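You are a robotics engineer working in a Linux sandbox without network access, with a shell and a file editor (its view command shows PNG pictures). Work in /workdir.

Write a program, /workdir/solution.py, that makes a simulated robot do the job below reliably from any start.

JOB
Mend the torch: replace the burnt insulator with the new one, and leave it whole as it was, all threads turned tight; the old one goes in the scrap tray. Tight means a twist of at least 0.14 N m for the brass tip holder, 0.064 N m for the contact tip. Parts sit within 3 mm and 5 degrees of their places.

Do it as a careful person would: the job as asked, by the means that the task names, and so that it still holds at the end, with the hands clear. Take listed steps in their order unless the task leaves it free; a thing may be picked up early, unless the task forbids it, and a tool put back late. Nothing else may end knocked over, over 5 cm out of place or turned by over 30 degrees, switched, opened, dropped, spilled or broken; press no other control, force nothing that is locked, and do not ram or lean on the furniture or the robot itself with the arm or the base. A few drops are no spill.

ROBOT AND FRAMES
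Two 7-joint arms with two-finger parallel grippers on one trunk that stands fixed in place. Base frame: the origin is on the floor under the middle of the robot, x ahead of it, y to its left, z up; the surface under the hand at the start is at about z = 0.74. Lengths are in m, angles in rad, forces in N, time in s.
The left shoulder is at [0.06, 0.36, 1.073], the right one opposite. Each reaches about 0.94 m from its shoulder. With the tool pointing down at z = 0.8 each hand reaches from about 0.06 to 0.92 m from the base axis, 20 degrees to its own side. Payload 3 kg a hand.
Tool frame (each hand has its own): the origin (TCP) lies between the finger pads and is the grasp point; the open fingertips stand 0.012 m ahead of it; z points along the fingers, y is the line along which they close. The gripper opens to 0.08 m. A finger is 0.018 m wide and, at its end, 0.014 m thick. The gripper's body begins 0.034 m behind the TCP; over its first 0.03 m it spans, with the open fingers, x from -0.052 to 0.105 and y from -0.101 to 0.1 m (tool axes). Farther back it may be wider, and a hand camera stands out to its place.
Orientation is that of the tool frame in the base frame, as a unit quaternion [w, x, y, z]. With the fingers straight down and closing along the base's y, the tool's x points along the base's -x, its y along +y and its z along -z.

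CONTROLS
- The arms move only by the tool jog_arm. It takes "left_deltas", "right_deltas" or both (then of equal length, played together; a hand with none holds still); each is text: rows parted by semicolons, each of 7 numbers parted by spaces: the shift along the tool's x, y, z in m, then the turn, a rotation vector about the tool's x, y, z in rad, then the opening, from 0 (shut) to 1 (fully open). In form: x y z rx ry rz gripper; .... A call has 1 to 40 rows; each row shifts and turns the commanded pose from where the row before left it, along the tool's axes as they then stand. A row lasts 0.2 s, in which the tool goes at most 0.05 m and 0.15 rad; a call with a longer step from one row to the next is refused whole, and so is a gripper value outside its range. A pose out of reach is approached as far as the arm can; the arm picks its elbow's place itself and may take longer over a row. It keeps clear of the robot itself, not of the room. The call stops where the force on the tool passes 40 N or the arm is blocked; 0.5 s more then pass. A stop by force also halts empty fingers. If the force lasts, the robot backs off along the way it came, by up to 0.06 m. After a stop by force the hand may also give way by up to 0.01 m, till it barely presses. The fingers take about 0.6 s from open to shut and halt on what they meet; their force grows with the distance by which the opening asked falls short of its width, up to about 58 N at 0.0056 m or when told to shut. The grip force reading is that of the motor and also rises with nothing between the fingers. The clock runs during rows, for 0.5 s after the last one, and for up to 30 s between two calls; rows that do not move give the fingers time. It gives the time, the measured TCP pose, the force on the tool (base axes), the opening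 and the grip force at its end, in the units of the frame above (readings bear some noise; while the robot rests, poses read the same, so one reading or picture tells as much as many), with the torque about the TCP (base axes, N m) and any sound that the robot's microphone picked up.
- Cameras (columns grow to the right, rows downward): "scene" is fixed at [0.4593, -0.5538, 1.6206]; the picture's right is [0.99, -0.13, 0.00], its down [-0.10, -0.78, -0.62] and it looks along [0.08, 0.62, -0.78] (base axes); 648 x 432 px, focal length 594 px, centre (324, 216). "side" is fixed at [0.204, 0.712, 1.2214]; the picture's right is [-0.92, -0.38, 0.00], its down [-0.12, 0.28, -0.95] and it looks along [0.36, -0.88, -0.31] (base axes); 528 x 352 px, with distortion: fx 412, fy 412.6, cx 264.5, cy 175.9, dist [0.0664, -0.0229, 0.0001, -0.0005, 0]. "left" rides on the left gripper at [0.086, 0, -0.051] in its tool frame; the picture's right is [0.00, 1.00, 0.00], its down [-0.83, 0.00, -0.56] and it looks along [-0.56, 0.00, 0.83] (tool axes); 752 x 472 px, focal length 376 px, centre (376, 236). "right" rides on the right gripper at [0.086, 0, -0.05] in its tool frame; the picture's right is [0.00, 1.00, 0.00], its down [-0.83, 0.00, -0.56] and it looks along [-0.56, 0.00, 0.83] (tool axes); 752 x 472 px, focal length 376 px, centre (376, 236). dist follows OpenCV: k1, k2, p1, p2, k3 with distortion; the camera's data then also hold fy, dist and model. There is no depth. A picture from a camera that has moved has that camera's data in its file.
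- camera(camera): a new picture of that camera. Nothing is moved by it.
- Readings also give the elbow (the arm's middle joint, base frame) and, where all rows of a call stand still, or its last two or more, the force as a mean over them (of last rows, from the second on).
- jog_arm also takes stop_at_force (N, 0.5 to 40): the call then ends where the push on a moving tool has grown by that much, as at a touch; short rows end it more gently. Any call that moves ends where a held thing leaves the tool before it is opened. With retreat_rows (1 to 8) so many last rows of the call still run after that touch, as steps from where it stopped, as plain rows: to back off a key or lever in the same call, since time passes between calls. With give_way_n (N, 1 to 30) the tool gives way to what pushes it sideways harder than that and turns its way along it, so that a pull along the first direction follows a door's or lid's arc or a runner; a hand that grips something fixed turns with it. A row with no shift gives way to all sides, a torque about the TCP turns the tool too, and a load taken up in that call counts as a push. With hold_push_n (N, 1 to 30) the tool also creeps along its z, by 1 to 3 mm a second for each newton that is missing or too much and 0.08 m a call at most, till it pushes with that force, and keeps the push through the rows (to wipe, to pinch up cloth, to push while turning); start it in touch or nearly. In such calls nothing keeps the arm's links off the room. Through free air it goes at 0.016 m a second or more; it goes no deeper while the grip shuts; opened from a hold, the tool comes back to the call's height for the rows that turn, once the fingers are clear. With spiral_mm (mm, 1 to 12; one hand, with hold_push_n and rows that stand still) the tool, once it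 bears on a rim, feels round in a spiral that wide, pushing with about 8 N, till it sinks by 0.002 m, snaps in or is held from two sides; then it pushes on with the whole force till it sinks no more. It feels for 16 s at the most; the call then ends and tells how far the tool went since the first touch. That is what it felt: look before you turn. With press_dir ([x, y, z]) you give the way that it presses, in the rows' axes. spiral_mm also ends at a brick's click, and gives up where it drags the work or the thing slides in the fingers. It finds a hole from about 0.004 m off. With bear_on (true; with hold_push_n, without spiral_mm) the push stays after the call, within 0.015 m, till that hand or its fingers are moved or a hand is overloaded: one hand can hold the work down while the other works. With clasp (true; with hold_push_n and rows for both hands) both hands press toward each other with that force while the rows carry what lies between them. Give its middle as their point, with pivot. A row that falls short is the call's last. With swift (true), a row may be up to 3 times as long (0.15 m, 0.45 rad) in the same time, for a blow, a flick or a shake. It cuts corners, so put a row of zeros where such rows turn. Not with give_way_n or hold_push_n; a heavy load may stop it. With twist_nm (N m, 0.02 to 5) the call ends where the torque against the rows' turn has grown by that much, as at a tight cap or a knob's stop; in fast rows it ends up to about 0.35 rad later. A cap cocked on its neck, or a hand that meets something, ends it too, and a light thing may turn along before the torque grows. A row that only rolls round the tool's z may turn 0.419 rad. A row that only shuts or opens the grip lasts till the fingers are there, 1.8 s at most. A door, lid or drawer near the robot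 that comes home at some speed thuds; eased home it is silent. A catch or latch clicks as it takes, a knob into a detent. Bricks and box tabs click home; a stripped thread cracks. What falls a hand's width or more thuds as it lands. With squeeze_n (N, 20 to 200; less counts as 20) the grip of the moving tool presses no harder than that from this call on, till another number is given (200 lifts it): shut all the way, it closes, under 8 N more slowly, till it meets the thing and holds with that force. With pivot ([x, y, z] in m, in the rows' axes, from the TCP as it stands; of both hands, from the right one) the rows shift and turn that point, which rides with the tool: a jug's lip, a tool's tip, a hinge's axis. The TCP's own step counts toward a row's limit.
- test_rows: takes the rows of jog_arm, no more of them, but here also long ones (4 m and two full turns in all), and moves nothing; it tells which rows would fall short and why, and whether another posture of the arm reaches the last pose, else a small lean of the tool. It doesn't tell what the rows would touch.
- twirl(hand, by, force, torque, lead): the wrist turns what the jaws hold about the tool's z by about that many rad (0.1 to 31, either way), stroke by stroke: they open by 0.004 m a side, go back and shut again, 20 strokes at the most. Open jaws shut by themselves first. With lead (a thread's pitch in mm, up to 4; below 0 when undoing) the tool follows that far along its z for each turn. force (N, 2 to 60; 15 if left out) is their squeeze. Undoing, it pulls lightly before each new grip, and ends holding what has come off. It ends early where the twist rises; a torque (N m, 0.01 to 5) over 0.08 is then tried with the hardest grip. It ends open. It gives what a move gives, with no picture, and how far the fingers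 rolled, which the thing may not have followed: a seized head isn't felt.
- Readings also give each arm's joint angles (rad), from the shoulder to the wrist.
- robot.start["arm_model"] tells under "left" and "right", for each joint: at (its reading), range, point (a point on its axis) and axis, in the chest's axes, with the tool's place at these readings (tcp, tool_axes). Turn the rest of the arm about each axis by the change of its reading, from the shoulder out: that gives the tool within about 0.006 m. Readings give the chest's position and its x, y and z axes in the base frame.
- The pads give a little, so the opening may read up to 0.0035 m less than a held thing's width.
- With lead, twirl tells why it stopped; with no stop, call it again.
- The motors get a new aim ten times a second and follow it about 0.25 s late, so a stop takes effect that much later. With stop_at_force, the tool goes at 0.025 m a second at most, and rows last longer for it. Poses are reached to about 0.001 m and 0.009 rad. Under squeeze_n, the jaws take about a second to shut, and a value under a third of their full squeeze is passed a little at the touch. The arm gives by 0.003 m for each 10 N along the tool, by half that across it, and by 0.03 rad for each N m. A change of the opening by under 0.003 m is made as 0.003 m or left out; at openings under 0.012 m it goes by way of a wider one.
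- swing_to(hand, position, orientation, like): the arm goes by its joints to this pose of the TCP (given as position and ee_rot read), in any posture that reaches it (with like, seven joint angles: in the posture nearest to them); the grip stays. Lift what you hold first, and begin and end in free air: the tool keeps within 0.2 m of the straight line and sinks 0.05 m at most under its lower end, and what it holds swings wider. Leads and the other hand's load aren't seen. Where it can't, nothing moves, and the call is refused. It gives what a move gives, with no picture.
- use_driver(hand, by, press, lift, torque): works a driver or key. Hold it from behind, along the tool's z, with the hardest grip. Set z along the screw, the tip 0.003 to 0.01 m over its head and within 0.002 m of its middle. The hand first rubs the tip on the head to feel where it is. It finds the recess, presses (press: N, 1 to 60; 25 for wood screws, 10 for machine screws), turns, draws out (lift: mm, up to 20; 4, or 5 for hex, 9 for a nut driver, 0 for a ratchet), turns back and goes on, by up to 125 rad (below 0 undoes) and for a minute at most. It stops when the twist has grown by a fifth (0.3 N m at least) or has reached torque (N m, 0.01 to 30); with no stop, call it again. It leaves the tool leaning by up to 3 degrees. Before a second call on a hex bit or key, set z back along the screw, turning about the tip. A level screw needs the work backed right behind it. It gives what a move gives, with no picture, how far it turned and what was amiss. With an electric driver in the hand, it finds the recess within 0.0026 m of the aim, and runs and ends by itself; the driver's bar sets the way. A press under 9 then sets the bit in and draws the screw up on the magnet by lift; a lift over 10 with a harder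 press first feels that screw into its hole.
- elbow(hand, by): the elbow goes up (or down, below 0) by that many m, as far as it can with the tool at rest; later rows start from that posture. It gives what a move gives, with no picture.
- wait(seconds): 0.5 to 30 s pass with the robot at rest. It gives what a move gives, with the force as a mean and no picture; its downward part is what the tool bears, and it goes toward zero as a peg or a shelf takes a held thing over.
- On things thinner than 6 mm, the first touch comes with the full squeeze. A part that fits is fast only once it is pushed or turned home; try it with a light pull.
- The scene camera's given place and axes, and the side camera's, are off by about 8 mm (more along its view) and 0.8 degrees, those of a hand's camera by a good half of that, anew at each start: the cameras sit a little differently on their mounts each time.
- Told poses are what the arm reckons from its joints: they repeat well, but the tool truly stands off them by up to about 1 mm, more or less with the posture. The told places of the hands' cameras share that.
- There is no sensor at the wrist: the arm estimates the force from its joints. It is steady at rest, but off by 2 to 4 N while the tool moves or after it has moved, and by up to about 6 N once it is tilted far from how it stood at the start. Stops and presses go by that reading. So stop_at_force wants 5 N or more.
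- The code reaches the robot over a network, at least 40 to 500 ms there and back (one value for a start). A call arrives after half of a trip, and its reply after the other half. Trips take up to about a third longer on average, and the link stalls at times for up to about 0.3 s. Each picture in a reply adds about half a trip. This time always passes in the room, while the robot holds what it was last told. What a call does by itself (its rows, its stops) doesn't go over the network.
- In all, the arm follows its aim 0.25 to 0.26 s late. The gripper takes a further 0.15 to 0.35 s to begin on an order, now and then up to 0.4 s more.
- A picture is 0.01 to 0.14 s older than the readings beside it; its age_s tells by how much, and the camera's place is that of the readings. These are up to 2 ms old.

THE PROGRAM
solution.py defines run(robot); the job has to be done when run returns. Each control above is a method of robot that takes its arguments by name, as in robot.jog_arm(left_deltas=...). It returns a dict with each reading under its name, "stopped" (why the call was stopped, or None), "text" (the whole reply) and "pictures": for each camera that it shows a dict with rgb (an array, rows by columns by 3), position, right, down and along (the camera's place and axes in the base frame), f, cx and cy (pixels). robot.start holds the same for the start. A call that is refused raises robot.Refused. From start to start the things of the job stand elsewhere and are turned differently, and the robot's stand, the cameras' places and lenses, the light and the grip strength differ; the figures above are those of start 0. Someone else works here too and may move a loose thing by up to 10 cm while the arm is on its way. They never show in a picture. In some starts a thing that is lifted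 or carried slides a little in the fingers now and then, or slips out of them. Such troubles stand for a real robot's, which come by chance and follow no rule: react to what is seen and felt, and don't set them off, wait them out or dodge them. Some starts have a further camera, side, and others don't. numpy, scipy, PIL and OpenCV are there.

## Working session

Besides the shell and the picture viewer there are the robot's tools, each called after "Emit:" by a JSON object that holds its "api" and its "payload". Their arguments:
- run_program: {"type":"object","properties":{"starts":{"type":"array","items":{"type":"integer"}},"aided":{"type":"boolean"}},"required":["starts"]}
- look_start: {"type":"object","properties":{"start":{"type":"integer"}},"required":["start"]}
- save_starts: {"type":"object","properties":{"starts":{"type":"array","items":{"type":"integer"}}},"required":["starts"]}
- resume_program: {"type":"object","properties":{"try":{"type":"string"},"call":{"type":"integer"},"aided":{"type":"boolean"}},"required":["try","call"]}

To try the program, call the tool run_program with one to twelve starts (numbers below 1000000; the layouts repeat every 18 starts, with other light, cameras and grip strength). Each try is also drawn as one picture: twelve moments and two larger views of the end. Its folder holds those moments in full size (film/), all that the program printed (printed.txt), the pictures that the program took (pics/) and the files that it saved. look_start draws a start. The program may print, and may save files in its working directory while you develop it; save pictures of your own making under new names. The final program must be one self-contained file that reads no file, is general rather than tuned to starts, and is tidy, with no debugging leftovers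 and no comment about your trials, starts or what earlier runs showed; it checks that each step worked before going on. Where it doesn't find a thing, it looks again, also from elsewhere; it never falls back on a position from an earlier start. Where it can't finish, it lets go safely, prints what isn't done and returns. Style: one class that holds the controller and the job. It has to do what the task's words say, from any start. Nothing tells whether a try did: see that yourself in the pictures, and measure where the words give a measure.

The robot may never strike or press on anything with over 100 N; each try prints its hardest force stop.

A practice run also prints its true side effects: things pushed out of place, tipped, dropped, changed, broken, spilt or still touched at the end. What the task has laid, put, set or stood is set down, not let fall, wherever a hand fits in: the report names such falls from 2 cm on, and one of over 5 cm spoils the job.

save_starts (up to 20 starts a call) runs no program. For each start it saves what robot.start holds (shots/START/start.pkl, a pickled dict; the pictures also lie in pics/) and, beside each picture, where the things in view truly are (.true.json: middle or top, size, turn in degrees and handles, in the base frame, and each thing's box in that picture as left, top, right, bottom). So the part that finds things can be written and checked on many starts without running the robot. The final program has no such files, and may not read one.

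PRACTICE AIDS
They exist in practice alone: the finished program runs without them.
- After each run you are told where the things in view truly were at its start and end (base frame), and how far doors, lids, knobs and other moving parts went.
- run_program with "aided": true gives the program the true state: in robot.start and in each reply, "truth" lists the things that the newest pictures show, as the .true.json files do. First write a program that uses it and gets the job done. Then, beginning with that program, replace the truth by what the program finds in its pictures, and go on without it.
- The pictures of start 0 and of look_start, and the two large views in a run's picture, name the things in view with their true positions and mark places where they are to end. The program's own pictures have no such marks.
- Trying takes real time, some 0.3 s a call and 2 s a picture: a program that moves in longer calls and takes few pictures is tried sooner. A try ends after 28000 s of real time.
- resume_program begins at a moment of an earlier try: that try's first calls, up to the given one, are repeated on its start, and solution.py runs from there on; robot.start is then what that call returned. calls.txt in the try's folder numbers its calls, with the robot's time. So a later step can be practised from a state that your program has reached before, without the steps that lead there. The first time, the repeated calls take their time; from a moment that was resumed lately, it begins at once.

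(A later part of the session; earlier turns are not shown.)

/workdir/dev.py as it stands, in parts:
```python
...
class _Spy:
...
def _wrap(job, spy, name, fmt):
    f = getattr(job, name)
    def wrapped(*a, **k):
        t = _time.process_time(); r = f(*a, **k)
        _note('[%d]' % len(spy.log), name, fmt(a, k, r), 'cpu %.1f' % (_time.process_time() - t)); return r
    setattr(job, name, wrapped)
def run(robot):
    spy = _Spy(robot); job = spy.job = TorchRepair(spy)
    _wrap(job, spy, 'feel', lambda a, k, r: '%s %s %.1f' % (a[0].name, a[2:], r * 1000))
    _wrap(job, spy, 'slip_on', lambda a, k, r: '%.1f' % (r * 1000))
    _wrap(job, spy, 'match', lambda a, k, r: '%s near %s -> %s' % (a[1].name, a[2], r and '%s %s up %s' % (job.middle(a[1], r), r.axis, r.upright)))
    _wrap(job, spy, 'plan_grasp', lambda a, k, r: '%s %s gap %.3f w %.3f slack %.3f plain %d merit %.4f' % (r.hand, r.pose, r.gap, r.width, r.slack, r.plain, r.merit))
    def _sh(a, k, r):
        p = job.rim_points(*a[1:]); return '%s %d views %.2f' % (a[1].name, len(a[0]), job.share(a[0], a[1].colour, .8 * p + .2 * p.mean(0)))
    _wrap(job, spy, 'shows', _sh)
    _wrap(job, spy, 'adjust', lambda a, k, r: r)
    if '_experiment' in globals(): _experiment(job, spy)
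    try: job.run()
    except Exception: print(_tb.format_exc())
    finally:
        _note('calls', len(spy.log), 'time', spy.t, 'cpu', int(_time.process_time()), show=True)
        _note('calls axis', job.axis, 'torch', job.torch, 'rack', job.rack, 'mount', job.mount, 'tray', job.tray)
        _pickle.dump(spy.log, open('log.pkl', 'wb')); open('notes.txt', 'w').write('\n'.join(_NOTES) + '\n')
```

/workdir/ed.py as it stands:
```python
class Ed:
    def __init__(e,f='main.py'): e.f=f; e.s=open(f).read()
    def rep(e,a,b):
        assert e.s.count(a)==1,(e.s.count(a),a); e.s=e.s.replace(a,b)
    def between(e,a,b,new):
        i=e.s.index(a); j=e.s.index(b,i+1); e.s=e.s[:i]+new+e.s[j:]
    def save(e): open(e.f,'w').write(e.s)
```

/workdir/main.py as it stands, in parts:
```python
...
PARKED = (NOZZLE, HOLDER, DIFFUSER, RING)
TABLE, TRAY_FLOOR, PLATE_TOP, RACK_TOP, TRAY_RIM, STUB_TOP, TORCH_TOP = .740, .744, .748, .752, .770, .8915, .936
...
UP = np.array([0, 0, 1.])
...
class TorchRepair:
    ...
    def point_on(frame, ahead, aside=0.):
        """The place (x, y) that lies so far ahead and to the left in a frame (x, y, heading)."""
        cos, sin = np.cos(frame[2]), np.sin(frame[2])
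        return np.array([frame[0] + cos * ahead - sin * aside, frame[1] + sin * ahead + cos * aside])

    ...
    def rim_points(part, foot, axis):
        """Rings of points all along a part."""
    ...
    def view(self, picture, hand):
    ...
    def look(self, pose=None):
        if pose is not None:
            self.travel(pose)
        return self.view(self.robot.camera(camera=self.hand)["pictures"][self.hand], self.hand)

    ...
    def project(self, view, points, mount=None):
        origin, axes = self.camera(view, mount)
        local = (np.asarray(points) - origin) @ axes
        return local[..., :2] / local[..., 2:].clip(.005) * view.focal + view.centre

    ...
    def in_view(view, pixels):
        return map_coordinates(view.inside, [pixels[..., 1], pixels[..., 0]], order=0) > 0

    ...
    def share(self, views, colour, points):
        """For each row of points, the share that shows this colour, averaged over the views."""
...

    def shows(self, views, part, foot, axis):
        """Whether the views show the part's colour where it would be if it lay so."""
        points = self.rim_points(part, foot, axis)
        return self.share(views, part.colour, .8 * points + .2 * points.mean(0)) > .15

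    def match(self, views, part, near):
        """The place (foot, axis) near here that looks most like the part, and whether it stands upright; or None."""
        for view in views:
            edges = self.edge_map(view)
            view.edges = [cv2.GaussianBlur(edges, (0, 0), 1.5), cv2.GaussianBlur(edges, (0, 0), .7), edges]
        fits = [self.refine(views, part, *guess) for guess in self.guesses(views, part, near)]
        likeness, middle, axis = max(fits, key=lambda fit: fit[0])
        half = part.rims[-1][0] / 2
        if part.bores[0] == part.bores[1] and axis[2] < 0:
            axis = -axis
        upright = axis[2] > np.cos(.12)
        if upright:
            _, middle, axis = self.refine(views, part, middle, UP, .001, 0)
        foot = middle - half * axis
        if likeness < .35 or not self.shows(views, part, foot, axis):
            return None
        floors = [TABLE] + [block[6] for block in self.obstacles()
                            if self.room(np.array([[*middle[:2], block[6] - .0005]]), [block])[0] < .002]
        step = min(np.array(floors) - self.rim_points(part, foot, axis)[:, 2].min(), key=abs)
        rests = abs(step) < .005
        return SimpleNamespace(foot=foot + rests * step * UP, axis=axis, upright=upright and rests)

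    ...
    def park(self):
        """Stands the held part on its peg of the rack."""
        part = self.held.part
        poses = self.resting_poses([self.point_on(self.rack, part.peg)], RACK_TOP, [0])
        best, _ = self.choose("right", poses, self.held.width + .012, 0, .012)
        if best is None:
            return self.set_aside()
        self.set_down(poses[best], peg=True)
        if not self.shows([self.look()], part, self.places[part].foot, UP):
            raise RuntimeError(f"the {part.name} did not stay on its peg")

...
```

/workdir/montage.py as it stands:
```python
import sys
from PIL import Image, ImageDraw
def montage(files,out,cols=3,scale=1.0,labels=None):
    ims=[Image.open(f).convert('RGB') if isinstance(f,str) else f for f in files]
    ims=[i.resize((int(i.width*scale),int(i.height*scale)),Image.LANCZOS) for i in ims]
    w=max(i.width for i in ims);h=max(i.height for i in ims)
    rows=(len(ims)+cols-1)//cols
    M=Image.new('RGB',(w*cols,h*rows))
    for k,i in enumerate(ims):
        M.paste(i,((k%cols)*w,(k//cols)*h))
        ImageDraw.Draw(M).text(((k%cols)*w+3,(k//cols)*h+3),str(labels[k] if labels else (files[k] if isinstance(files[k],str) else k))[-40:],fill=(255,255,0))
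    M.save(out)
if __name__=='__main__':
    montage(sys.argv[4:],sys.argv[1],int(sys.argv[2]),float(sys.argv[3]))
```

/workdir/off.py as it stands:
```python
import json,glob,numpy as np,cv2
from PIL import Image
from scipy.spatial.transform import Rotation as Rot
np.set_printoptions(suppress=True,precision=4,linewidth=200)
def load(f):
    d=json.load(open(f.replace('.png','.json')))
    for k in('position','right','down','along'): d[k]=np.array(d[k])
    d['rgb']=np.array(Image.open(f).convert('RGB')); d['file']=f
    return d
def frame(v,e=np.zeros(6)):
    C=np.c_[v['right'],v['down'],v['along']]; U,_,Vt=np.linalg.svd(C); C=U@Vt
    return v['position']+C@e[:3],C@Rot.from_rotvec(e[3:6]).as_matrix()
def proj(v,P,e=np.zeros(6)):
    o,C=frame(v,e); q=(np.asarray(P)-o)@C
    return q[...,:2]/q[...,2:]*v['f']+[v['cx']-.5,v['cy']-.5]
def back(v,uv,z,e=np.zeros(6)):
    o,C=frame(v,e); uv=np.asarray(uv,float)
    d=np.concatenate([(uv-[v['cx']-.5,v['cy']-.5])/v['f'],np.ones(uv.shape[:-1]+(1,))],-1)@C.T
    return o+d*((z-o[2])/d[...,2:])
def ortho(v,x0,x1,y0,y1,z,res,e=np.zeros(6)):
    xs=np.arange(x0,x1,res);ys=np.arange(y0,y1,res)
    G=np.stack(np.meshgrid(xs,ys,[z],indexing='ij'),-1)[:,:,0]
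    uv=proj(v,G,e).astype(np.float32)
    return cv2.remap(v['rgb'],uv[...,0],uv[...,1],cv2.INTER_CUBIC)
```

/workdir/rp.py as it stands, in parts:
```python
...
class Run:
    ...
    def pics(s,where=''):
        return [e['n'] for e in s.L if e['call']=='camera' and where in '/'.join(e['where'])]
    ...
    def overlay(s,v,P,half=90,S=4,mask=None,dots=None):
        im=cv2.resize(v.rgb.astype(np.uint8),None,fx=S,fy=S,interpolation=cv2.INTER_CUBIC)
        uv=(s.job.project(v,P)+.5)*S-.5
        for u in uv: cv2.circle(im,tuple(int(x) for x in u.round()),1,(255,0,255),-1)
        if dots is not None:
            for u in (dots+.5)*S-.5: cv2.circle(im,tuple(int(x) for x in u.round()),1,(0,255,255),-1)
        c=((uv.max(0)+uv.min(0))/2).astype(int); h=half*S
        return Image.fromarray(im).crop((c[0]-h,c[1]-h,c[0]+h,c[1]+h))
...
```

```bash
cd /workdir; python3 lg.py 32.0 46 57 nozzle | cut -c1-200; python3 lg.py 32.8 46 52 nozzle | cut -c1-200;  grep -h "shows" runs/032_*/notes.txt | awk '$(NF-4)==1{print $3,$4,$(NF-2)}' | sort | awk '{a[$1]=a[$1]" "$NF} END{for(k in a) print k,a[k]}'; grep -l "left the tool" runs/0*/notes.txt | tr '\n' ' '
```

```text
46 jog_ take_off/hover/set_gap                   t71 r p[ 589.1 -100.2  958.2] y1.56 F[ 0.5 -0.5  1.8] g38.6/0 |steel [ 590 -100  861] y-90 t0 |gas n [ 590 -100  901] y-90 t0 
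47 jog_ take_off/take/lower/go                   t75 r p[ 589.4 -100.3  903.8] y1.56 F[0.9 0.  1.8] g38.6/0 |steel [ 590 -100  861] y-90 t0 |gas n [ 590 -100  901] y-90 t0 
48 jog_ take_off/take/shut                       t76 r p[ 589.5 -100.3  904. ] y1.56 F[1.2 0.  2.1] g26.4/58 |steel [ 590 -100  861] y-90 t0 |gas n [ 590 -100  902] y-90 t0 
49 jog_ _run_code/take_off/go                    t79 r p[589.3 -99.9 930.2] y1.56 F[ 0.7 -0.7  0.5] g26.4/58 |steel [ 590 -100  861] y-90 t0 |gas n [590 -99 928] y-90 t0 d[-0.7 -0.7 -0.3]  heard: pop
50 jog_ _run_code/take_off/go                    t81 r p[ 589.4 -100.2  990.8] y1.56 F[ 0.3  0.  -0.1] g26.4/58 |steel [ 590 -100  861] y-90 t0 |gas n [ 590 -100  988] y-90 t0 d[-0.  -0.6  0.3] 
51 jog_ park/set_down/carry/travel/go            t82 r p[ 589.4 -100.6 1017.2] y1.56 F[ 0.4 -0.9  0.7] g26.4/58 |steel [ 590 -100  861] y-90 t0 |gas n [ 589 -100 1014] y-90 t0 d[-0.4  0.4  0.7] 
52 jog_ park/set_down/carry/travel/go            t84 r p[ 505.1 -175.1 1017.3] y1.56 F[-1.2 -1.   0.8] g26.4/58 |steel [ 590 -100  861] y-90 t0 |gas n [ 505 -175 1014] y-90 t0 d[ 0.1  0.1 -0.2] 
53 jog_ park/set_down/carry/travel/go            t87 r p[ 504.4 -176.6  828.2] y1.56 F[0.3 0.  0.8] g26.4/58 |steel [ 590 -100  861] y-90 t0 |gas n [ 505 -176  826] y-90 t0 d[-0.4 -0.6 -0.3] 
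54 jog_ park/set_down/carry/travel/go            t88 r p[ 504.1 -176.5  837.5] y1.56 F[-0.1 -1.  -0.4] g26.4/58 |steel [ 590 -100  861] y-90 t0 |gas n [ 504 -176  835] y-90 t0 d[-0.3  0.1 -0. ] 
55 jog_ park/set_down/carry/travel/go            t89 r p[ 540.4 -286.3  837.5] y1.14 F[-0.3 -1.   1.9] g0.0/39 |steel [ 590 -100  861] y-90 t0 |gas n [ 583 -243  765] y-109 t90 d[-56.8 -21.1  70. ] ST
56 wait park/set_down/carry/travel/go            t92 r p[ 540.3 -286.2  837.6] y1.14 F[ 0.3 -0.9  2.3] g0.0/39 |steel [ 590 -100  861] y-90 t0 |gas n [ 583 -244  765] y-109 t90 d[-55.8 -21.6  70.1] 
57 jog_ _run_code/back_off/set_gap               t93 r p[ 540.3 -286.2  837.6] y1.14 F[ 0.4 -0.9  2.2] g8.0/0 |steel [ 590 -100  861] y-90 t0 |gas n [ 583 -244  765] y-109 t90 
46 jog_ take_off/hover/set_gap                   t80 r p[ 639.7 -149.4  958.5] y1.45 F[-0.4 -0.6 -2.2] g38.8/0 |steel [ 640 -150  861] y-90 t0 |gas n [ 640 -150  902] y-90 t0 
47 jog_ take_off/take/lower/go                   t84 r p[ 639.4 -149.2  904.4] y1.45 F[-0.7 -1.3 -2.4] g38.8/0 |steel [ 640 -150  861] y-90 t0 |gas n [ 640 -150  902] y-90 t0 
48 jog_ take_off/take/shut                       t85 r p[ 639.7 -149.4  904.2] y1.45 F[ 0.6 -0.7 -2. ] g26.4/43 |steel [ 640 -150  862] y-90 t0 |gas n [ 640 -150  902] y-90 t1 
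49 jog_ _run_code/take_off/go                    t88 r p[ 638.9 -149.1  929.5] y1.45 F[ 0.2 -0.7 -2.7] g26.4/43 |steel [ 640 -150  861] y-90 t0 |gas n [ 639 -149  927] y-90 t1 d[-0.3 -0.1 -0.2]  heard
50 jog_ _run_code/take_off/go                    t90 r p[ 639.7 -149.5  986.1] y1.45 F[ 0.3 -0.7 -1.6] g0.0/33 |steel [ 640 -150  861] y-90 t0 |gas n [ 644 -150  918] y-88 t8 d[-0.4 -4.1 65.4] STOP
51 wait take_off/go                              t92 r p[ 639.7 -149.5  986.1] y1.45 F[ 0.4 -0.6 -1.9] g0.0/34 |steel [ 640 -150  861] y-90 t0 |gas n [ 644 -150  918] y-88 t8 d[-0.4 -4.1 65.4] 
52 jog_ _run_code/back_off/set_gap               t94 r p[ 639.7 -149.5  986.1] y1.45 F[ 0.3 -0.6 -1.8] g8.0/0 |steel [ 640 -150  861] y-90 t0 |gas n [ 644 -150  918] y-88 t8 
diffuser  0.20 0.22 0.25 0.25 0.26 0.26 0.26 0.27 0.28 0.29
tip  0.44 0.47 0.48 0.48 0.48 0.49 0.50 0.50 0.52 0.54
nozzle  0.22 0.24 0.24 0.24 0.26 0.26 0.27 0.27 0.27 0.28
gas  0.58 0.58 0.59 0.60 0.60 0.60 0.61 0.64 0.65 0.67
runs/020_start0/notes.txt runs/020_start10/notes.txt runs/020_start11/notes.txt runs/020_start12/notes.txt runs/020_start2/notes.txt runs/020_start3/notes.txt runs/020_start7/notes.txt runs/020_start9/notes.txt runs/021_start1/notes.txt runs/021_start10/notes.txt runs/021_start11/notes.txt runs/021_start13/notes.txt runs/021_start5/notes.txt runs/021_start6/notes.txt runs/021_start8/notes.txt runs/021_start9/notes.txt runs/022_start39/notes.txt runs/022_start43/notes.txt runs/025_start48/notes.txt runs/025_start56/notes.txt runs/025_start57/notes.txt runs/026_start11/notes.txt runs/026_start12/notes.txt runs/026_start15/notes.txt runs/026_start17/notes.txt runs/026_start2/notes.txt runs/026_start4/notes.txt runs/026_start7/notes.txt runs/032_start0/notes.txt runs/032_start1/notes.txt runs/032_start8/notes.txt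 
```

```bash
cd /workdir; grep -n "slip_on\|Mishap\|diffuser" runs/032_start1/notes.txt | head -20; python3 lg.py 32.1 150 185 diffuser | cut -c1-220
```

```text
17:  [115 t=228] set_down/slip_on/lower/go [] stopped in row 20 (right hand): touch; the
18:[116] slip_on 1.1 cpu 0.0
20:[159] slip_on 1.6 cpu 0.0
22:  [179 t=340] set_down/slip_on/lower/go [] stopped in row 15 (right hand): touch; the
23:  [180 t=342] set_down/slip_on/lower/go [] stopped in row 3 (right hand): touch; the 
24:  [181 t=348] run/park/set_down/slip_on [] stopped in row 2 (right hand): it sank and bears again, or is held from two sides; the com
25:  [182 t=350] set_down/slip_on/lower/go [] stopped in row 3 (right hand): touch; the 
26:[182] slip_on 6.0 cpu 0.0
29:[198] shows diffuser 2 views 0.63 cpu 0.1
30:[198] match diffuser near [ 0.408 -0.064  0.749] -> [ 0.4077 -0.0641  0.749 ] [0. 0. 1.] up True cpu 3.2
32:[207] slip_on 0.9 cpu 0.0
33:[211] shows diffuser 1 views 0.25 cpu 0.0
34:[227] slip_on 1.2 cpu 0.0
40:[273] slip_on 0.6 cpu 0.0
44:[296] slip_on 0.5 cpu 0.0
48:  [319 t=593] put_on/slip_on/lower/go [] stopped in row 26 (right hand): touch; the
49:[320] slip_on 0.6 cpu 0.0
52:[329] feel diffuser () -0.0 cpu 0.0
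53:[343] slip_on 0.2 cpu 0.0
150 jog_ take_off/take/shut                      t293 r p[589.5 -99.7 909.8] y1.56 F[ 2.2  1.  -0.9] g17.7/44 
151 jog_ _run_code/take_off/go                   t294 r p[589.5 -99.7 913. ] y1.56 F[ 1.6  0.9 -1.9] g17.7/44 
152 jog_ _run_code/take_off/go                   t295 r p[589.9 -99.8 930.6] y1.56 F[ 2.   0.5 -1.1] g17.7/44 
153 jog_ park/set_down/carry/travel/go           t297 r p[589.  -99.7 944.8] y1.56 F[1.8 0.6 0.4] g17.7/44 
154 jog_ park/set_down/carry/travel/go           t298 r p[ 680.  -207.4  944.6] y1.56 F[ 0.9  1.5 -0.9] g17.7/44 
155 jog_ park/set_down/carry/travel/go           t300 r p[ 680.2 -207.6  804.3] y1.56 F[1.3 0.9 0. ] g17.7/44 
156 jog_ park/set_down/carry/travel/go           t301 r p[ 679.5 -208.1  814. ] y1.56 F[ 2.1  0.6 -0.7] g17.7/44 
157 jog_ park/set_down/carry/travel/go           t303 r p[ 589.5 -319.8  814.4] y0.90 F[ 2.8 -1.6  0.3] g17.7/44 
158 jog_ park/set_down/carry/travel/go           t304 r p[ 589.6 -320.   804.5] y0.90 F[ 2.8 -0.9  1. ] g17.7/44 
159 jog_ park/set_down/slip_on/lower/go          t308 r p[ 590.2 -319.9  774.5] y0.90 F[ 0.6 -0.6  3.3] g17.7/44 
160 jog_ park/set_down/let_go/go                 t309 r p[ 590.1 -319.8  774.5] y0.90 F[1.3 0.  1.4] g17.7/44 
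161 jog_ park/set_down/let_go/set_gap            t310 r p[ 590.1 -319.8  774.5] y0.90 F[1.4 0.  1. ] g27.5/0 
162 jog_ park/set_down/go                        t312 r p[ 590.1 -319.9  827.9] y0.90 F[ 1.6 -0.2  0. ] g27.5/0 
163 came _run_module_as_main/_run_code/park      
164 jog_ take_off/hover/go                       t314 r p[ 589.9 -319.   966. ] y0.90 F[ 0.9  0.4 -0.4] g27.5/0 
165 jog_ take_off/hover/travel/go                t317 r p[ 589.4 -100.   965.8] y1.56 F[1.3 1.2 1.6] g27.5/0 
166 jog_ take_off/hover/go                       t319 r p[ 589.7 -100.5  913.3] y1.56 F[1.4 0.2 1. ] g27.5/0 
167 jog_ take_off/hover/go                       t320 r p[ 589.5 -100.3  913.6] y1.56 F[0.7 0.  0.9] g27.5/0 
168 jog_ take_off/hover/set_gap                  t321 r p[ 589.5 -100.3  913.6] y1.56 F[0.6 0.1 0.9] g32.5/0 
169 jog_ take_off/take/lower/go                  t323 r p[ 589.8 -100.4  881.3] y1.56 F[ 1.2 -2.   0.7] g32.5/0 
170 jog_ take_off/take/shut                      t324 r p[ 589.6 -100.2  881.5] y1.56 F[ 0.8 -2.1  0.6] g19.7/44 
171 jog_ _run_code/take_off/go                   t327 r p[ 589.4 -100.2  907.6] y1.56 F[1.5 0.7 0.5] g19.7/43 
172 jog_ _run_code/take_off/go                   t328 r p[589.9 -99.8 925.4] y1.56 F[1.2 1.1 0.7] g19.7/44 
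173 jog_ park/set_down/carry/travel/go           t330 r p[589.7 -99.9 935.4] y1.56 F[ 1.3  0.7 -1.1] g19.4/44 
174 jog_ park/set_down/carry/travel/go           t332 r p[ 680.  -208.2  935.9] y1.56 F[ 1.3  1.4 -0.3] g19.4/44 
175 jog_ park/set_down/carry/travel/go           t333 r p[ 680.4 -208.1  795.9] y1.55 F[0.  1.2 0.5] g19.4/44 
176 jog_ park/set_down/carry/travel/go           t334 r p[ 680.  -207.7  805.3] y1.56 F[1.7 1.7 0.8] g19.4/44 
177 jog_ park/set_down/carry/travel/go           t336 r p[ 588.5 -265.1  806.1] y1.00 F[1.7 0.6 0.4] g19.4/44 
178 jog_ park/set_down/carry/travel/go           t337 r p[ 589.4 -265.9  796. ] y1.00 F[2.2 0.5 1.1] g19.4/44 
179 jog_ park/set_down/slip_on/lower/go          t340 r p[ 589.7 -265.1  772.8] y1.00 F[2.3 0.2 0.3] g19.4/44 STOP
180 jog_ park/set_down/slip_on/lower/go          t342 r p[ 589.8 -265.1  772.8] y1.00 F[2.2 0.2 0.4] g19.4/44 STOP
181 jog_ park/set_down/slip_on                   t348 r p[ 588.9 -266.5  772.8] y1.00 F[2.3 1.9 1.2] g19.4/44 STOP
182 jog_ park/set_down/slip_on/lower/go          t350 r p[ 588.9 -266.5  772.8] y1.00 F[1.3 1.5 0.9] g19.4/44 STOP
183 jog_ _run_code/back_off/go                   t351 r p[ 588.4 -266.5  802.7] y1.00 F[-0.1  1.   0. ] g19.4/44 
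184 jog_ back_off/set_aside/set_down/carry/travel/go t352 r p[ 588.7 -266.4  803.6] y1.00 F[ 0.1  1.1 -0.5] g19.4/44 
185 swin back_off/set_aside/set_down/carry/travel t353 r p[ 588.6 -266.4  803.5] y1.00 F[ 1.8  1.8 -0.4] g19.4/44 
```

```bash
cd /workdir; cat rp.py; ls runs/032_start2/pics | tr '\n' ' '; grep -n "shows" runs/032_start2/notes.txt
```

```text
"""offline access to a logged run"""
import pickle,json,glob,numpy as np,cv2,importlib
from types import SimpleNamespace
from PIL import Image
import main,lg
from off import load
from montage import montage
np.set_printoptions(suppress=True,precision=4,linewidth=200)
class Run:
    def __init__(s,n):
        s.dir,s.L=lg.rd(n); s.start=int(s.dir.split('start')[1])
        s.files=sorted([f for f in glob.glob(s.dir+'/pics/*.png') if '/000_' not in f],key=lambda f:int(f.split('/')[-1].split('_')[0]))
        txt=open((glob.glob(s.dir+'/notes.txt')+[s.dir+'/printed.txt'])[0]).read(); import re
        last=txt[txt.rindex('calls '):]
        num=lambda key:np.array([float(x) for x in re.search(key+r"[^\[]*\[([^\]]*)\]",last).group(1).replace(',',' ').split()])
        j=s.job=main.TorchRepair(SimpleNamespace(start=s.reading(1)))
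        j.axis,j.torch,j.rack=num('axis'),num('torch'),num('rack'); j.mount={'left':num("'left'"),'right':num("'right'")}
    def reading(s,n):
        return [e['out'] for e in s.L if e['n']<=n and 'time' in e['out']][-1]
    def pics(s,where=''):
        return [e['n'] for e in s.L if e['call']=='camera' and where in '/'.join(e['where'])]
    def view(s,n):
        e=s.L[n-1]; h=e['args']['camera']; j=s.job; j.reading=s.reading(n); j.hand=h
        j.held=None
        if e['held']:
            part=[p for p in vars(main).values() if isinstance(p,main.Part) and p.name==e['held'][0]][0]
            j.held=SimpleNamespace(part=part,width=j.width(part),foot=e['held'][1],axis=e['held'][2])
        v=j.view(load(s.files[s.pics().index(n)]),h); v.truth={t['name']:t for t in e['out'].get('truth',[])}; v.n=n
        return v
    def overlay(s,v,P,half=90,S=4,mask=None,dots=None):
        im=cv2.resize(v.rgb.astype(np.uint8),None,fx=S,fy=S,interpolation=cv2.INTER_CUBIC)
        uv=(s.job.project(v,P)+.5)*S-.5
        for u in uv: cv2.circle(im,tuple(int(x) for x in u.round()),1,(255,0,255),-1)
        if dots is not None:
            for u in (dots+.5)*S-.5: cv2.circle(im,tuple(int(x) for x in u.round()),1,(0,255,255),-1)
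        c=((uv.max(0)+uv.min(0))/2).astype(int); h=half*S
        return Image.fromarray(im).crop((c[0]-h,c[1]-h,c[0]+h,c[1]+h))
def rebuilt(n,part=None):
    r=Run(n); j=r.job; vs=[r.view(k) for k in r.pics()[:5]]; j.held=None; j.hand='right'
    j.note_scenery(vs); r.first=vs
    bare=np.max([j.from_above(v,j.mask(v,'table')) for v in vs],axis=0); j.bare=main.CELL*cv2.distanceTransform(cv2.medianBlur(bare,3),cv2.DIST_L2,5)
    return r,j
000_left.json 000_left.png 000_right.json 000_right.png 000_scene.json 000_scene.png 000_side.json 000_side.png 008_right.json 008_right.png 012_right.json 012_right.png 016_right.json 016_right.png 019_right.json 019_right.png 023_right.json 023_right.png 026_right.json 026_right.png 028_right.json 028_right.png 031_right.json 031_right.png 033_right.json 033_right.png 037_right.json 037_right.png 039_right.json 039_right.png 042_right.json 042_right.png 077_right.json 077_right.png 129_right.json 129_right.png 152_right.json 152_right.png 174_right.json 174_right.png 197_right.json 197_right.png 201_right.json 201_right.png 203_right.json 203_right.png 8:[62] shows gas nozzle 1 views 0.60 cpu 0.0
10:[104] shows tip holder 1 views 0.54 cpu 0.0
12:[124] shows diffuser 1 views 0.26 cpu 0.0
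14:[144] shows nozzle ring 1 views 0.27 cpu 0.0
15:[170] shows new insulator 2 views 0.90 cpu 0.1
```

```bash
cd /workdir; cat > t26.py <<'E'
from rp import *
from main import *
ims=[]
for s in (2,6,8):
    r=Run('32.%d'%s); j=r.job
    ns=r.pics('park')[-4:]
    for n,part in zip(ns,PARKED):
        v=r.view(n); foot=np.r_[j.point_on(j.rack,part.peg),RACK_TOP]
        P=j.rim_points(part,foot,UP); P=.8*P+.2*P.mean(0)
        w=v.rgb.copy(); ims.append(r.overlay(v,P,half=60,S=2))
        out=[]
        for other in PARKED:
            f2=np.r_[j.point_on(j.rack,other.peg),RACK_TOP]; Q=j.rim_points(other,f2,UP); Q=.8*Q+.2*Q.mean(0)
            out.append('%.2f/%.2f/%.2f'%(j.share([v],other.colour,Q),j.share([v],'blue',Q),j.in_view(v,j.project(v,Q)).mean()))
        print(s,part.name,out)
W=Image.new('RGB',(240*4,240*3))
for i,im in enumerate(ims): W.paste(im,(240*(i%4),240*(i//4)))
W.save('tmp/parked.png')
E
python3 t26.py
```

```text
2 gas nozzle ['0.60/0.06/1.00', '0.00/0.43/0.48', '0.00/0.98/1.00', '0.00/0.90/1.00']
2 tip holder ['0.11/0.14/0.43', '0.54/0.00/1.00', '0.00/0.36/0.36', '0.00/0.00/0.00']
2 diffuser ['0.00/0.00/0.00', '0.57/0.01/1.00', '0.26/0.09/0.98', '0.00/0.00/0.00']
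2 nozzle ring ['0.00/0.00/0.00', '0.00/0.00/0.00', '0.37/0.26/1.00', '0.27/0.67/1.00']
6 gas nozzle ['0.65/0.03/1.00', '0.00/0.63/1.00', '0.00/0.99/1.00', '0.00/0.90/1.00']
6 tip holder ['0.17/0.12/0.54', '0.45/0.00/1.00', '0.00/0.78/0.78', '0.00/0.51/0.54']
6 diffuser ['0.00/0.00/0.00', '0.60/0.02/1.00', '0.20/0.17/1.00', '0.00/0.00/0.00']
6 nozzle ring ['0.00/0.00/0.00', '0.00/0.00/0.00', '0.28/0.31/1.00', '0.26/0.70/1.00']
8 gas nozzle ['0.60/0.05/1.00', '0.00/0.58/0.74', '0.00/0.97/1.00', '0.00/0.90/1.00']
8 tip holder ['0.06/0.12/0.31', '0.48/0.01/1.00', '0.00/0.42/0.42', '0.00/0.21/0.21']
8 diffuser ['0.00/0.00/0.00', '0.55/0.03/1.00', '0.27/0.14/0.98', '0.00/0.00/0.00']
8 nozzle ring ['0.00/0.00/0.00', '0.00/0.00/0.00', '0.32/0.31/1.00', '0.26/0.71/1.00']
```

View /workdir/tmp/parked.png

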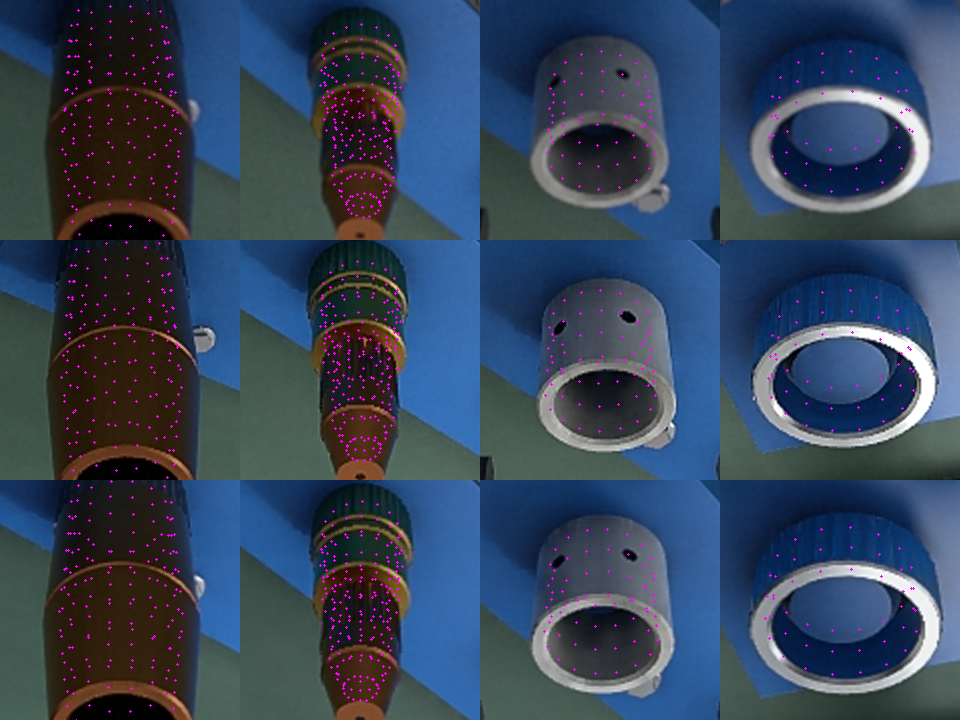

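```bash
cd /workdir; python3 - <<'E'
from ed import Ed
e=Ed()
e.between("    def shows(self","    def match(self",'''    def showing(self, views, part, foot, axis):
        """How much of the part would show in its own colour in these views, if it lay so."""
        points = self.rim_points(part, foot, axis)
        return self.share(views, part.colour, .8 * points + .2 * points.mean(0))

''')
e.rep("or not self.shows(views, part, foot, axis):","or self.showing(views, part, foot, axis) < .15:")
e.rep("if not self.shows([self.look()], part, self.places[part].foot, UP):","if self.showing([self.look()], part, self.places[part].foot, UP) < .04:")
e.save()
e=Ed('dev.py')
e.between("    def _sh(a","    _wrap(job, spy, 'adjust'","    _wrap(job, spy, 'showing', lambda a, k, r: '%s %d views %.2f' % (a[1].name, len(a[0]), r))\n")
e.save()
E
cat main.py dev.py exp_slip.py > solution.py; python3 -c "import solution"; awk 'length>120{print FILENAME": "FNR": "length}' main.py; python3 -m pyflakes main.py 2>&1 | head
```

```text
main.py: 50: 121
main.py: 205: 127
main.py: 347: 124
main.py: 464: 122
main.py: 562: 122
main.py: 612: 123
main.py: 651: 121
main.py: 872: 126
main.py: 904: 122
main.py: 907: 123
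main.py: 917: 122
main.py: 941: 128
main.py: 1009: 124
main.py: 1137: 121
python3.13: No module named pyflakes
```

Emit:
{"api": "run_program", "payload": {"starts": [10,11,12,13,14,15,16,17], "aided": true}}

```text
start 10: the program ran to its end; ended at 1138 s after 605 calls; force stops 0; side effects: none; picture: runs/033_start10/film.png
truly, at the start (base frame, m): new insulator middle [0.75, -0.093, 0.755], turned -74.0 degrees; steel nozzle ring middle [0.64, -0.15, 0.861], turned -90.0 degrees; contact tip middle [0.64, -0.15, 0.917], turned -90.0 degrees; gas nozzle middle [0.64, -0.15, 0.902], turned -90.0 degrees; burnt insulator middle [0.64, -0.15, 0.855], turned -90.0 degrees; torch scrap top [0.554, 0.045, 0.744], turned 75.0 degrees; scrap tray middle [0.554, 0.045, 0.755], turned 75.0 degrees
truly, at the end (base frame, m): new insulator middle [0.64, -0.15, 0.855], turned -85.0 degrees; steel nozzle ring middle [0.64, -0.15, 0.861], turned -17.0 degrees; contact tip middle [0.64, -0.15, 0.917], turned 16.0 degrees; gas nozzle middle [0.64, -0.152, 0.902], turned -106.0 degrees; burnt insulator middle [0.553, 0.044, 0.754], turned -16.0 degrees; torch scrap top [0.554, 0.045, 0.744], turned 75.0 degrees
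DROP 96 tip holder [ 0.5518 -0.2081  0.9436]
  [97 t=170] set_down/carry/travel/go [] the held thing left the tool
Mishap: the tip holder slipped out of the fingers
DROP 176 nozzle ring [ 0.5949 -0.2667  0.8038]
  [177 t=312] set_down/carry/travel/go [] the held thing left the tool
Mishap: the nozzle ring slipped out of the fingers
  [235 t=413] scrap/carry/travel/go [] stopped in row 3 (right hand): the held thing left the tool
Mishap: the burnt insulator slipped out of the fingers
  [318 t=574] put_on/carry/travel/go ['heard: thud'] stopped in row 4 (right hand): the held thing left the tool
Mishap: the new insulator slipped out of the fingers
DROP 506 gas nozzle [ 0.552  -0.2081  0.9361]
  [507 t=955] put_on/carry/travel/go [] the held thing left the tool
Mishap: the gas nozzle slipped out of the fingers
The torch is mended and the burnt insulator is in the scrap tray.
calls 599 time 1138.1 cpu 86

start 11: the program ran to its end; ended at 1006 s after 499 calls; force stops 0; side effects: none; picture: runs/033_start11/film.png
truly, at the start (base frame, m): new insulator middle [0.811, 0.055, 0.75], turned -80.0 degrees; steel nozzle ring middle [0.74, -0.2, 0.861], turned -90.0 degrees; contact tip middle [0.74, -0.2, 0.917], turned -90.0 degrees; gas nozzle middle [0.74, -0.2, 0.902], turned -90.0 degrees; burnt insulator middle [0.74, -0.2, 0.855], turned -90.0 degrees; torch scrap top [0.648, 0.049, 0.744], turned -87.0 degrees
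truly, at the end (base frame, m): new insulator middle [0.74, -0.2, 0.855], turned -50.0 degrees; steel nozzle ring middle [0.74, -0.199, 0.861], turned -66.0 degrees; contact tip middle [0.74, -0.2, 0.917], turned 19.0 degrees; gas nozzle middle [0.74, -0.2, 0.902], turned -90.0 degrees; burnt insulator middle [0.649, 0.045, 0.757], turned -55.0 degrees; torch scrap top [0.647, 0.049, 0.744], turned -87.0 degrees
DROP 140 nozzle ring [ 0.6639 -0.2718  0.7941]
  [141 t=272] set_down/carry/travel/go [] the held thing left the tool
Mishap: the nozzle ring slipped out of the fingers
DROP 197 burnt insulator [0.6511 0.0495 0.8164]
  [198 t=383] scrap/carry/travel/go [] the held thing left the tool
Mishap: the burnt insulator slipped out of the fingers
DROP 342 tip holder [ 0.6638 -0.272   0.8159]
  [343 t=674] put_on/carry/travel/go [] the held thing left the tool
Mishap: the tip holder slipped out of the fingers
The torch is mended and the burnt insulator is in the scrap tray.
calls 493 time 1006.3 cpu 54

start 12: the program ran to its end; ended at 1103 s after 526 calls; force stops 0; side effects: none; picture: runs/033_start12/film.png
truly, at the start (base frame, m): new insulator middle [0.723, 0.19, 0.75], turned 145.0 degrees; steel nozzle ring middle [0.69, -0.05, 0.861], turned -90.0 degrees; contact tip middle [0.69, -0.05, 0.917], turned -90.0 degrees; gas nozzle middle [0.69, -0.05, 0.902], turned -90.0 degrees; burnt insulator middle [0.69, -0.05, 0.855], turned -90.0 degrees; torch scrap top [0.574, 0.175, 0.744], turned -81.0 degrees; scrap tray middle [0.574, 0.175, 0.755], turned -81.0 degrees
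truly, at the end (base frame, m): new insulator middle [0.69, -0.05, 0.855], turned 134.0 degrees; steel nozzle ring middle [0.69, -0.05, 0.861], turned -59.0 degrees; gas diffuser middle [0.69, -0.05, 0.874], turned -93.0 degrees; brass tip holder middle [0.69, -0.05, 0.895], turned 39.0 degrees; contact tip middle [0.69, -0.05, 0.917], turned 39.0 degrees; gas nozzle middle [0.691, -0.05, 0.902], turned -90.0 degrees; burnt insulator middle [0.572, 0.176, 0.754], turned -149.0 degrees; torch scrap top [0.574, 0.175, 0.744], turned -81.0 degrees
DROP 110 tip holder [ 0.6158 -0.128   0.8279]
  [111 t=226] set_down/carry/travel/go [] the held thing left the tool
Mishap: the tip holder slipped out of the fingers
DROP 190 nozzle ring [ 0.7762 -0.1602  0.8223]
  [191 t=393] set_down/carry/travel/go [] the held thing left the tool
Mishap: the nozzle ring slipped out of the fingers
DROP 400 tip holder [ 0.6904 -0.2699  0.7835]
  [401 t=825] run/run/fetch/go [] the held thing left the tool
The torch is mended and the burnt insulator is in the scrap tray.
calls 520 time 1102.8 cpu 70

start 13: the program ran to its end; ended at 785 s after 420 calls; force stops 0; side effects: none; picture: runs/033_start13/film.png
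truly, at the start (base frame, m): new insulator middle [0.56, 0.028, 0.75], turned 100.0 degrees; steel nozzle ring middle [0.64, -0.1, 0.861], turned -90.0 degrees; contact tip middle [0.64, -0.1, 0.917], turned -90.0 degrees; gas nozzle middle [0.64, -0.1, 0.902], turned -90.0 degrees; burnt insulator middle [0.64, -0.1, 0.855], turned -90.0 degrees; torch scrap top [0.613, 0.186, 0.744], turned -82.0 degrees; scrap tray middle [0.613, 0.186, 0.755], turned -82.0 degrees
truly, at the end (base frame, m): new insulator middle [0.64, -0.1, 0.855], turned 106.0 degrees; steel nozzle ring middle [0.641, -0.1, 0.861], turned -38.0 degrees; contact tip middle [0.64, -0.1, 0.917], turned -26.0 degrees; gas nozzle middle [0.641, -0.1, 0.901], turned -90.0 degrees; burnt insulator middle [0.612, 0.186, 0.754], turned -148.0 degrees; torch scrap top [0.613, 0.186, 0.744], turned -82.0 degrees
DROP 135 nozzle ring [ 0.5747 -0.1452  0.9346]
  [136 t=235] set_down/carry/travel/go [] the held thing left the tool
Mishap: the nozzle ring slipped out of the fingers
The torch is mended and the burnt insulator is in the scrap tray.
calls 418 time 785.0 cpu 38

start 14: the program ran to its end; ended at 866 s after 493 calls; force stops 0; side effects: none; picture: runs/033_start14/film.png
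truly, at the start (base frame, m): new insulator middle [0.646, -0.101, 0.75], turned -54.0 degrees; steel nozzle ring middle [0.69, -0.2, 0.861], turned -90.0 degrees; contact tip middle [0.69, -0.2, 0.917], turned -90.0 degrees; gas nozzle middle [0.69, -0.2, 0.902], turned -90.0 degrees; burnt insulator middle [0.69, -0.2, 0.855], turned -90.0 degrees; torch scrap top [0.571, 0.04, 0.744], turned -55.0 degrees; scrap tray middle [0.571, 0.04, 0.755], turned -55.0 degrees
truly, at the end (base frame, m): new insulator middle [0.69, -0.199, 0.855], turned -52.0 degrees; steel nozzle ring middle [0.69, -0.2, 0.861], turned -72.0 degrees; contact tip middle [0.69, -0.2, 0.917], turned 13.0 degrees; gas nozzle middle [0.69, -0.2, 0.902], turned -90.0 degrees; burnt insulator middle [0.57, 0.04, 0.754], turned -110.0 degrees; torch scrap top [0.571, 0.04, 0.744], turned -55.0 degrees
DROP 120 diffuser [ 0.6903 -0.3641  0.7898]
Mishap: the diffuser slipped out of the fingers
DROP 249 nozzle ring [ 0.6005 -0.2561  0.9138]
  [250 t=412] put_on/carry/travel/go [] the held thing left the tool
Mishap: the nozzle ring slipped out of the fingers
DROP 334 tip holder [ 0.5995 -0.2562  0.8455]
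  [335 t=560] put_on/carry/travel/go [] the held thing left the tool
Mishap: the tip holder slipped out of the fingers
The torch is mended and the burnt insulator is in the scrap tray.
calls 487 time 866.3 cpu 48

start 15: the program ran to its end; ended at 1873 s after 931 calls; force stops 0; side effects: none; picture: runs/033_start15/film.png
truly, at the start (base frame, m): new insulator middle [0.545, 0.022, 0.75], turned -72.0 degrees; steel nozzle ring middle [0.59, -0.15, 0.861], turned -90.0 degrees; contact tip middle [0.59, -0.15, 0.917], turned -90.0 degrees; gas nozzle middle [0.59, -0.15, 0.902], turned -90.0 degrees; burnt insulator middle [0.59, -0.15, 0.855], turned -90.0 degrees; torch scrap top [0.531, 0.128, 0.744], turned -79.0 degrees; scrap tray middle [0.531, 0.128, 0.755], turned -79.0 degrees
truly, at the end (base frame, m): new insulator middle [0.59, -0.15, 0.855], turned -60.0 degrees; steel nozzle ring middle [0.59, -0.15, 0.861], turned -91.0 degrees; gas diffuser middle [0.59, -0.15, 0.874], turned -69.0 degrees; brass tip holder middle [0.59, -0.15, 0.895], turned -85.0 degrees; contact tip middle [0.59, -0.15, 0.917], turned -85.0 degrees; gas nozzle middle [0.59, -0.149, 0.902], turned -138.0 degrees; burnt insulator middle [0.53, 0.13, 0.754], turned -155.0 degrees; torch scrap top [0.531, 0.128, 0.744], turned -79.0 degrees
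DROP 52 gas nozzle [ 0.5197 -0.2241  0.9364]
  [53 t=91] set_down/carry/travel/go [] the held thing left the tool
Mishap: the gas nozzle slipped out of the fingers
  [112 t=220] set_down/carry/travel/go ['heard: thud'] stopped in row 13 (right hand): the held thing left the tool
Mishap: the gas nozzle slipped out of the fingers
  [148 t=299] run/recover/pick_up/go [] stopped in row 5 (right hand): the held thing left the tool
Mishap: the gas nozzle slipped out of the fingers
  [192] REFUSED swing_to it found no way there; nothing moved
  [193] REFUSED swing_to it found no way there; nothing moved
  [194] REFUSED swing_to it found no way there; nothing moved
Mishap: the gas nozzle slipped out of the fingers
  [363 t=745] scrap/carry/travel/go ['heard: thud'] stopped in row 4 (right hand): the held thing left the tool
Mishap: the burnt insulator slipped out of the fingers
DROP 425 new insulator [ 0.531  -0.055   0.8882]
  [426 t=864] put_on/carry/travel/go [] the held thing left the tool
Mishap: the new insulator slipped out of the fingers
DROP 518 diffuser [ 0.5038 -0.2083  0.8893]
  [519 t=1040] put_on/carry/travel/go [] the held thing left the tool
Mishap: the diffuser slipped out of the fingers
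DROP 582 tip holder [ 0.6798 -0.2561  0.9206]
  [583 t=1162] put_on/carry/travel/go [] the held thing left the tool
Mishap: the tip holder slipped out of the fingers
Mishap: the tip holder could not be picked up
The torch is mended and the burnt insulator is in the scrap tray.
calls 920 time 1872.4 cpu 213

start 16: the program ran to its end; ended at 1488 s after 694 calls; force stops 0; side effects: none; picture: runs/033_start16/film.png
truly, at the start (base frame, m): new insulator middle [0.488, -0.111, 0.75], turned -156.0 degrees; steel nozzle ring middle [0.59, -0.2, 0.861], turned -90.0 degrees; contact tip middle [0.59, -0.2, 0.917], turned -90.0 degrees; gas nozzle middle [0.59, -0.2, 0.902], turned -90.0 degrees; burnt insulator middle [0.59, -0.2, 0.855], turned -90.0 degrees; torch scrap top [0.517, 0.018, 0.744], turned -109.0 degrees; leaflet middle [0.909, -0.074, 0.873], turned -86.0 degrees; scrap tray middle [0.517, 0.018, 0.755], turned -109.0 degrees
truly, at the end (base frame, m): new insulator middle [0.59, -0.2, 0.855], turned -138.0 degrees; steel nozzle ring middle [0.59, -0.2, 0.861], turned -91.0 degrees; contact tip middle [0.59, -0.2, 0.917], turned 96.0 degrees; gas nozzle middle [0.59, -0.2, 0.902], turned -90.0 degrees; burnt insulator middle [0.518, 0.019, 0.754], turned -33.0 degrees; torch scrap top [0.517, 0.018, 0.744], turned -109.0 degrees
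Mishap: the tip holder slid in the fingers
DROP 94 tip holder [ 0.5899 -0.1982  0.9669]
  [95 t=191] run/run/back_off/go [] the held thing left the tool
Mishap: the tip holder slipped out of the fingers
  [128 t=255] set_down/carry/travel/go [] stopped in row 7 (right hand): the held thing left the tool
Mishap: the tip holder slipped out of the fingers
Mishap: the tip holder could not be picked up
  [321] REFUSED swing_to it found no way there; nothing moved
  [322] REFUSED swing_to it found no way there; nothing moved
DROP 339 diffuser [ 0.5035 -0.2564  0.7964]
  [340 t=738] set_down/carry/travel/go [] the held thing left the tool
Mishap: the diffuser slipped out of the fingers
DROP 442 new insulator [ 0.4562 -0.1919  0.7793]
  [443 t=950] put_on/carry/travel/go [] the held thing left the tool
Mishap: the new insulator slipped out of the fingers
The torch is mended and the burnt insulator is in the scrap tray.
calls 686 time 1487.4 cpu 128

start 17: the program ran to its end; ended at 1274 s after 580 calls; force stops 0; side effects: none; picture: runs/033_start17/film.png
truly, at the start (base frame, m): new insulator middle [0.601, 0.115, 0.75], turned 161.0 degrees; steel nozzle ring middle [0.69, -0.05, 0.861], turned -90.0 degrees; contact tip middle [0.69, -0.05, 0.917], turned -90.0 degrees; gas nozzle middle [0.69, -0.05, 0.902], turned -90.0 degrees; burnt insulator middle [0.69, -0.05, 0.855], turned -90.0 degrees; torch scrap top [0.743, 0.221, 0.744], turned 76.0 degrees
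truly, at the end (base frame, m): new insulator middle [0.69, -0.05, 0.855], turned -178.0 degrees; steel nozzle ring middle [0.69, -0.05, 0.861], turned -16.0 degrees; gas nozzle middle [0.69, -0.05, 0.901], turned -48.0 degrees; burnt insulator middle [0.745, 0.221, 0.754], turned -43.0 degrees; torch scrap top [0.743, 0.221, 0.744], turned 76.0 degrees
DROP 136 nozzle ring [ 0.6161 -0.1282  0.8178]
  [137 t=267] set_down/carry/travel/go [] the held thing left the tool
Mishap: the nozzle ring slipped out of the fingers
DROP 296 new insulator [ 0.6897 -0.0495  0.9386]
  [297 t=627] put_on/carry/travel/go [] the held thing left the tool
Mishap: the new insulator slipped out of the fingers
DROP 462 gas nozzle [ 0.6001 -0.1118  0.8603]
  [463 t=1005] put_on/carry/travel/go [] the held thing left the tool
Mishap: the gas nozzle slipped out of the fingers
The torch is mended and the burnt insulator is in the scrap tray.
calls 574 time 1274.1 cpu 89
```

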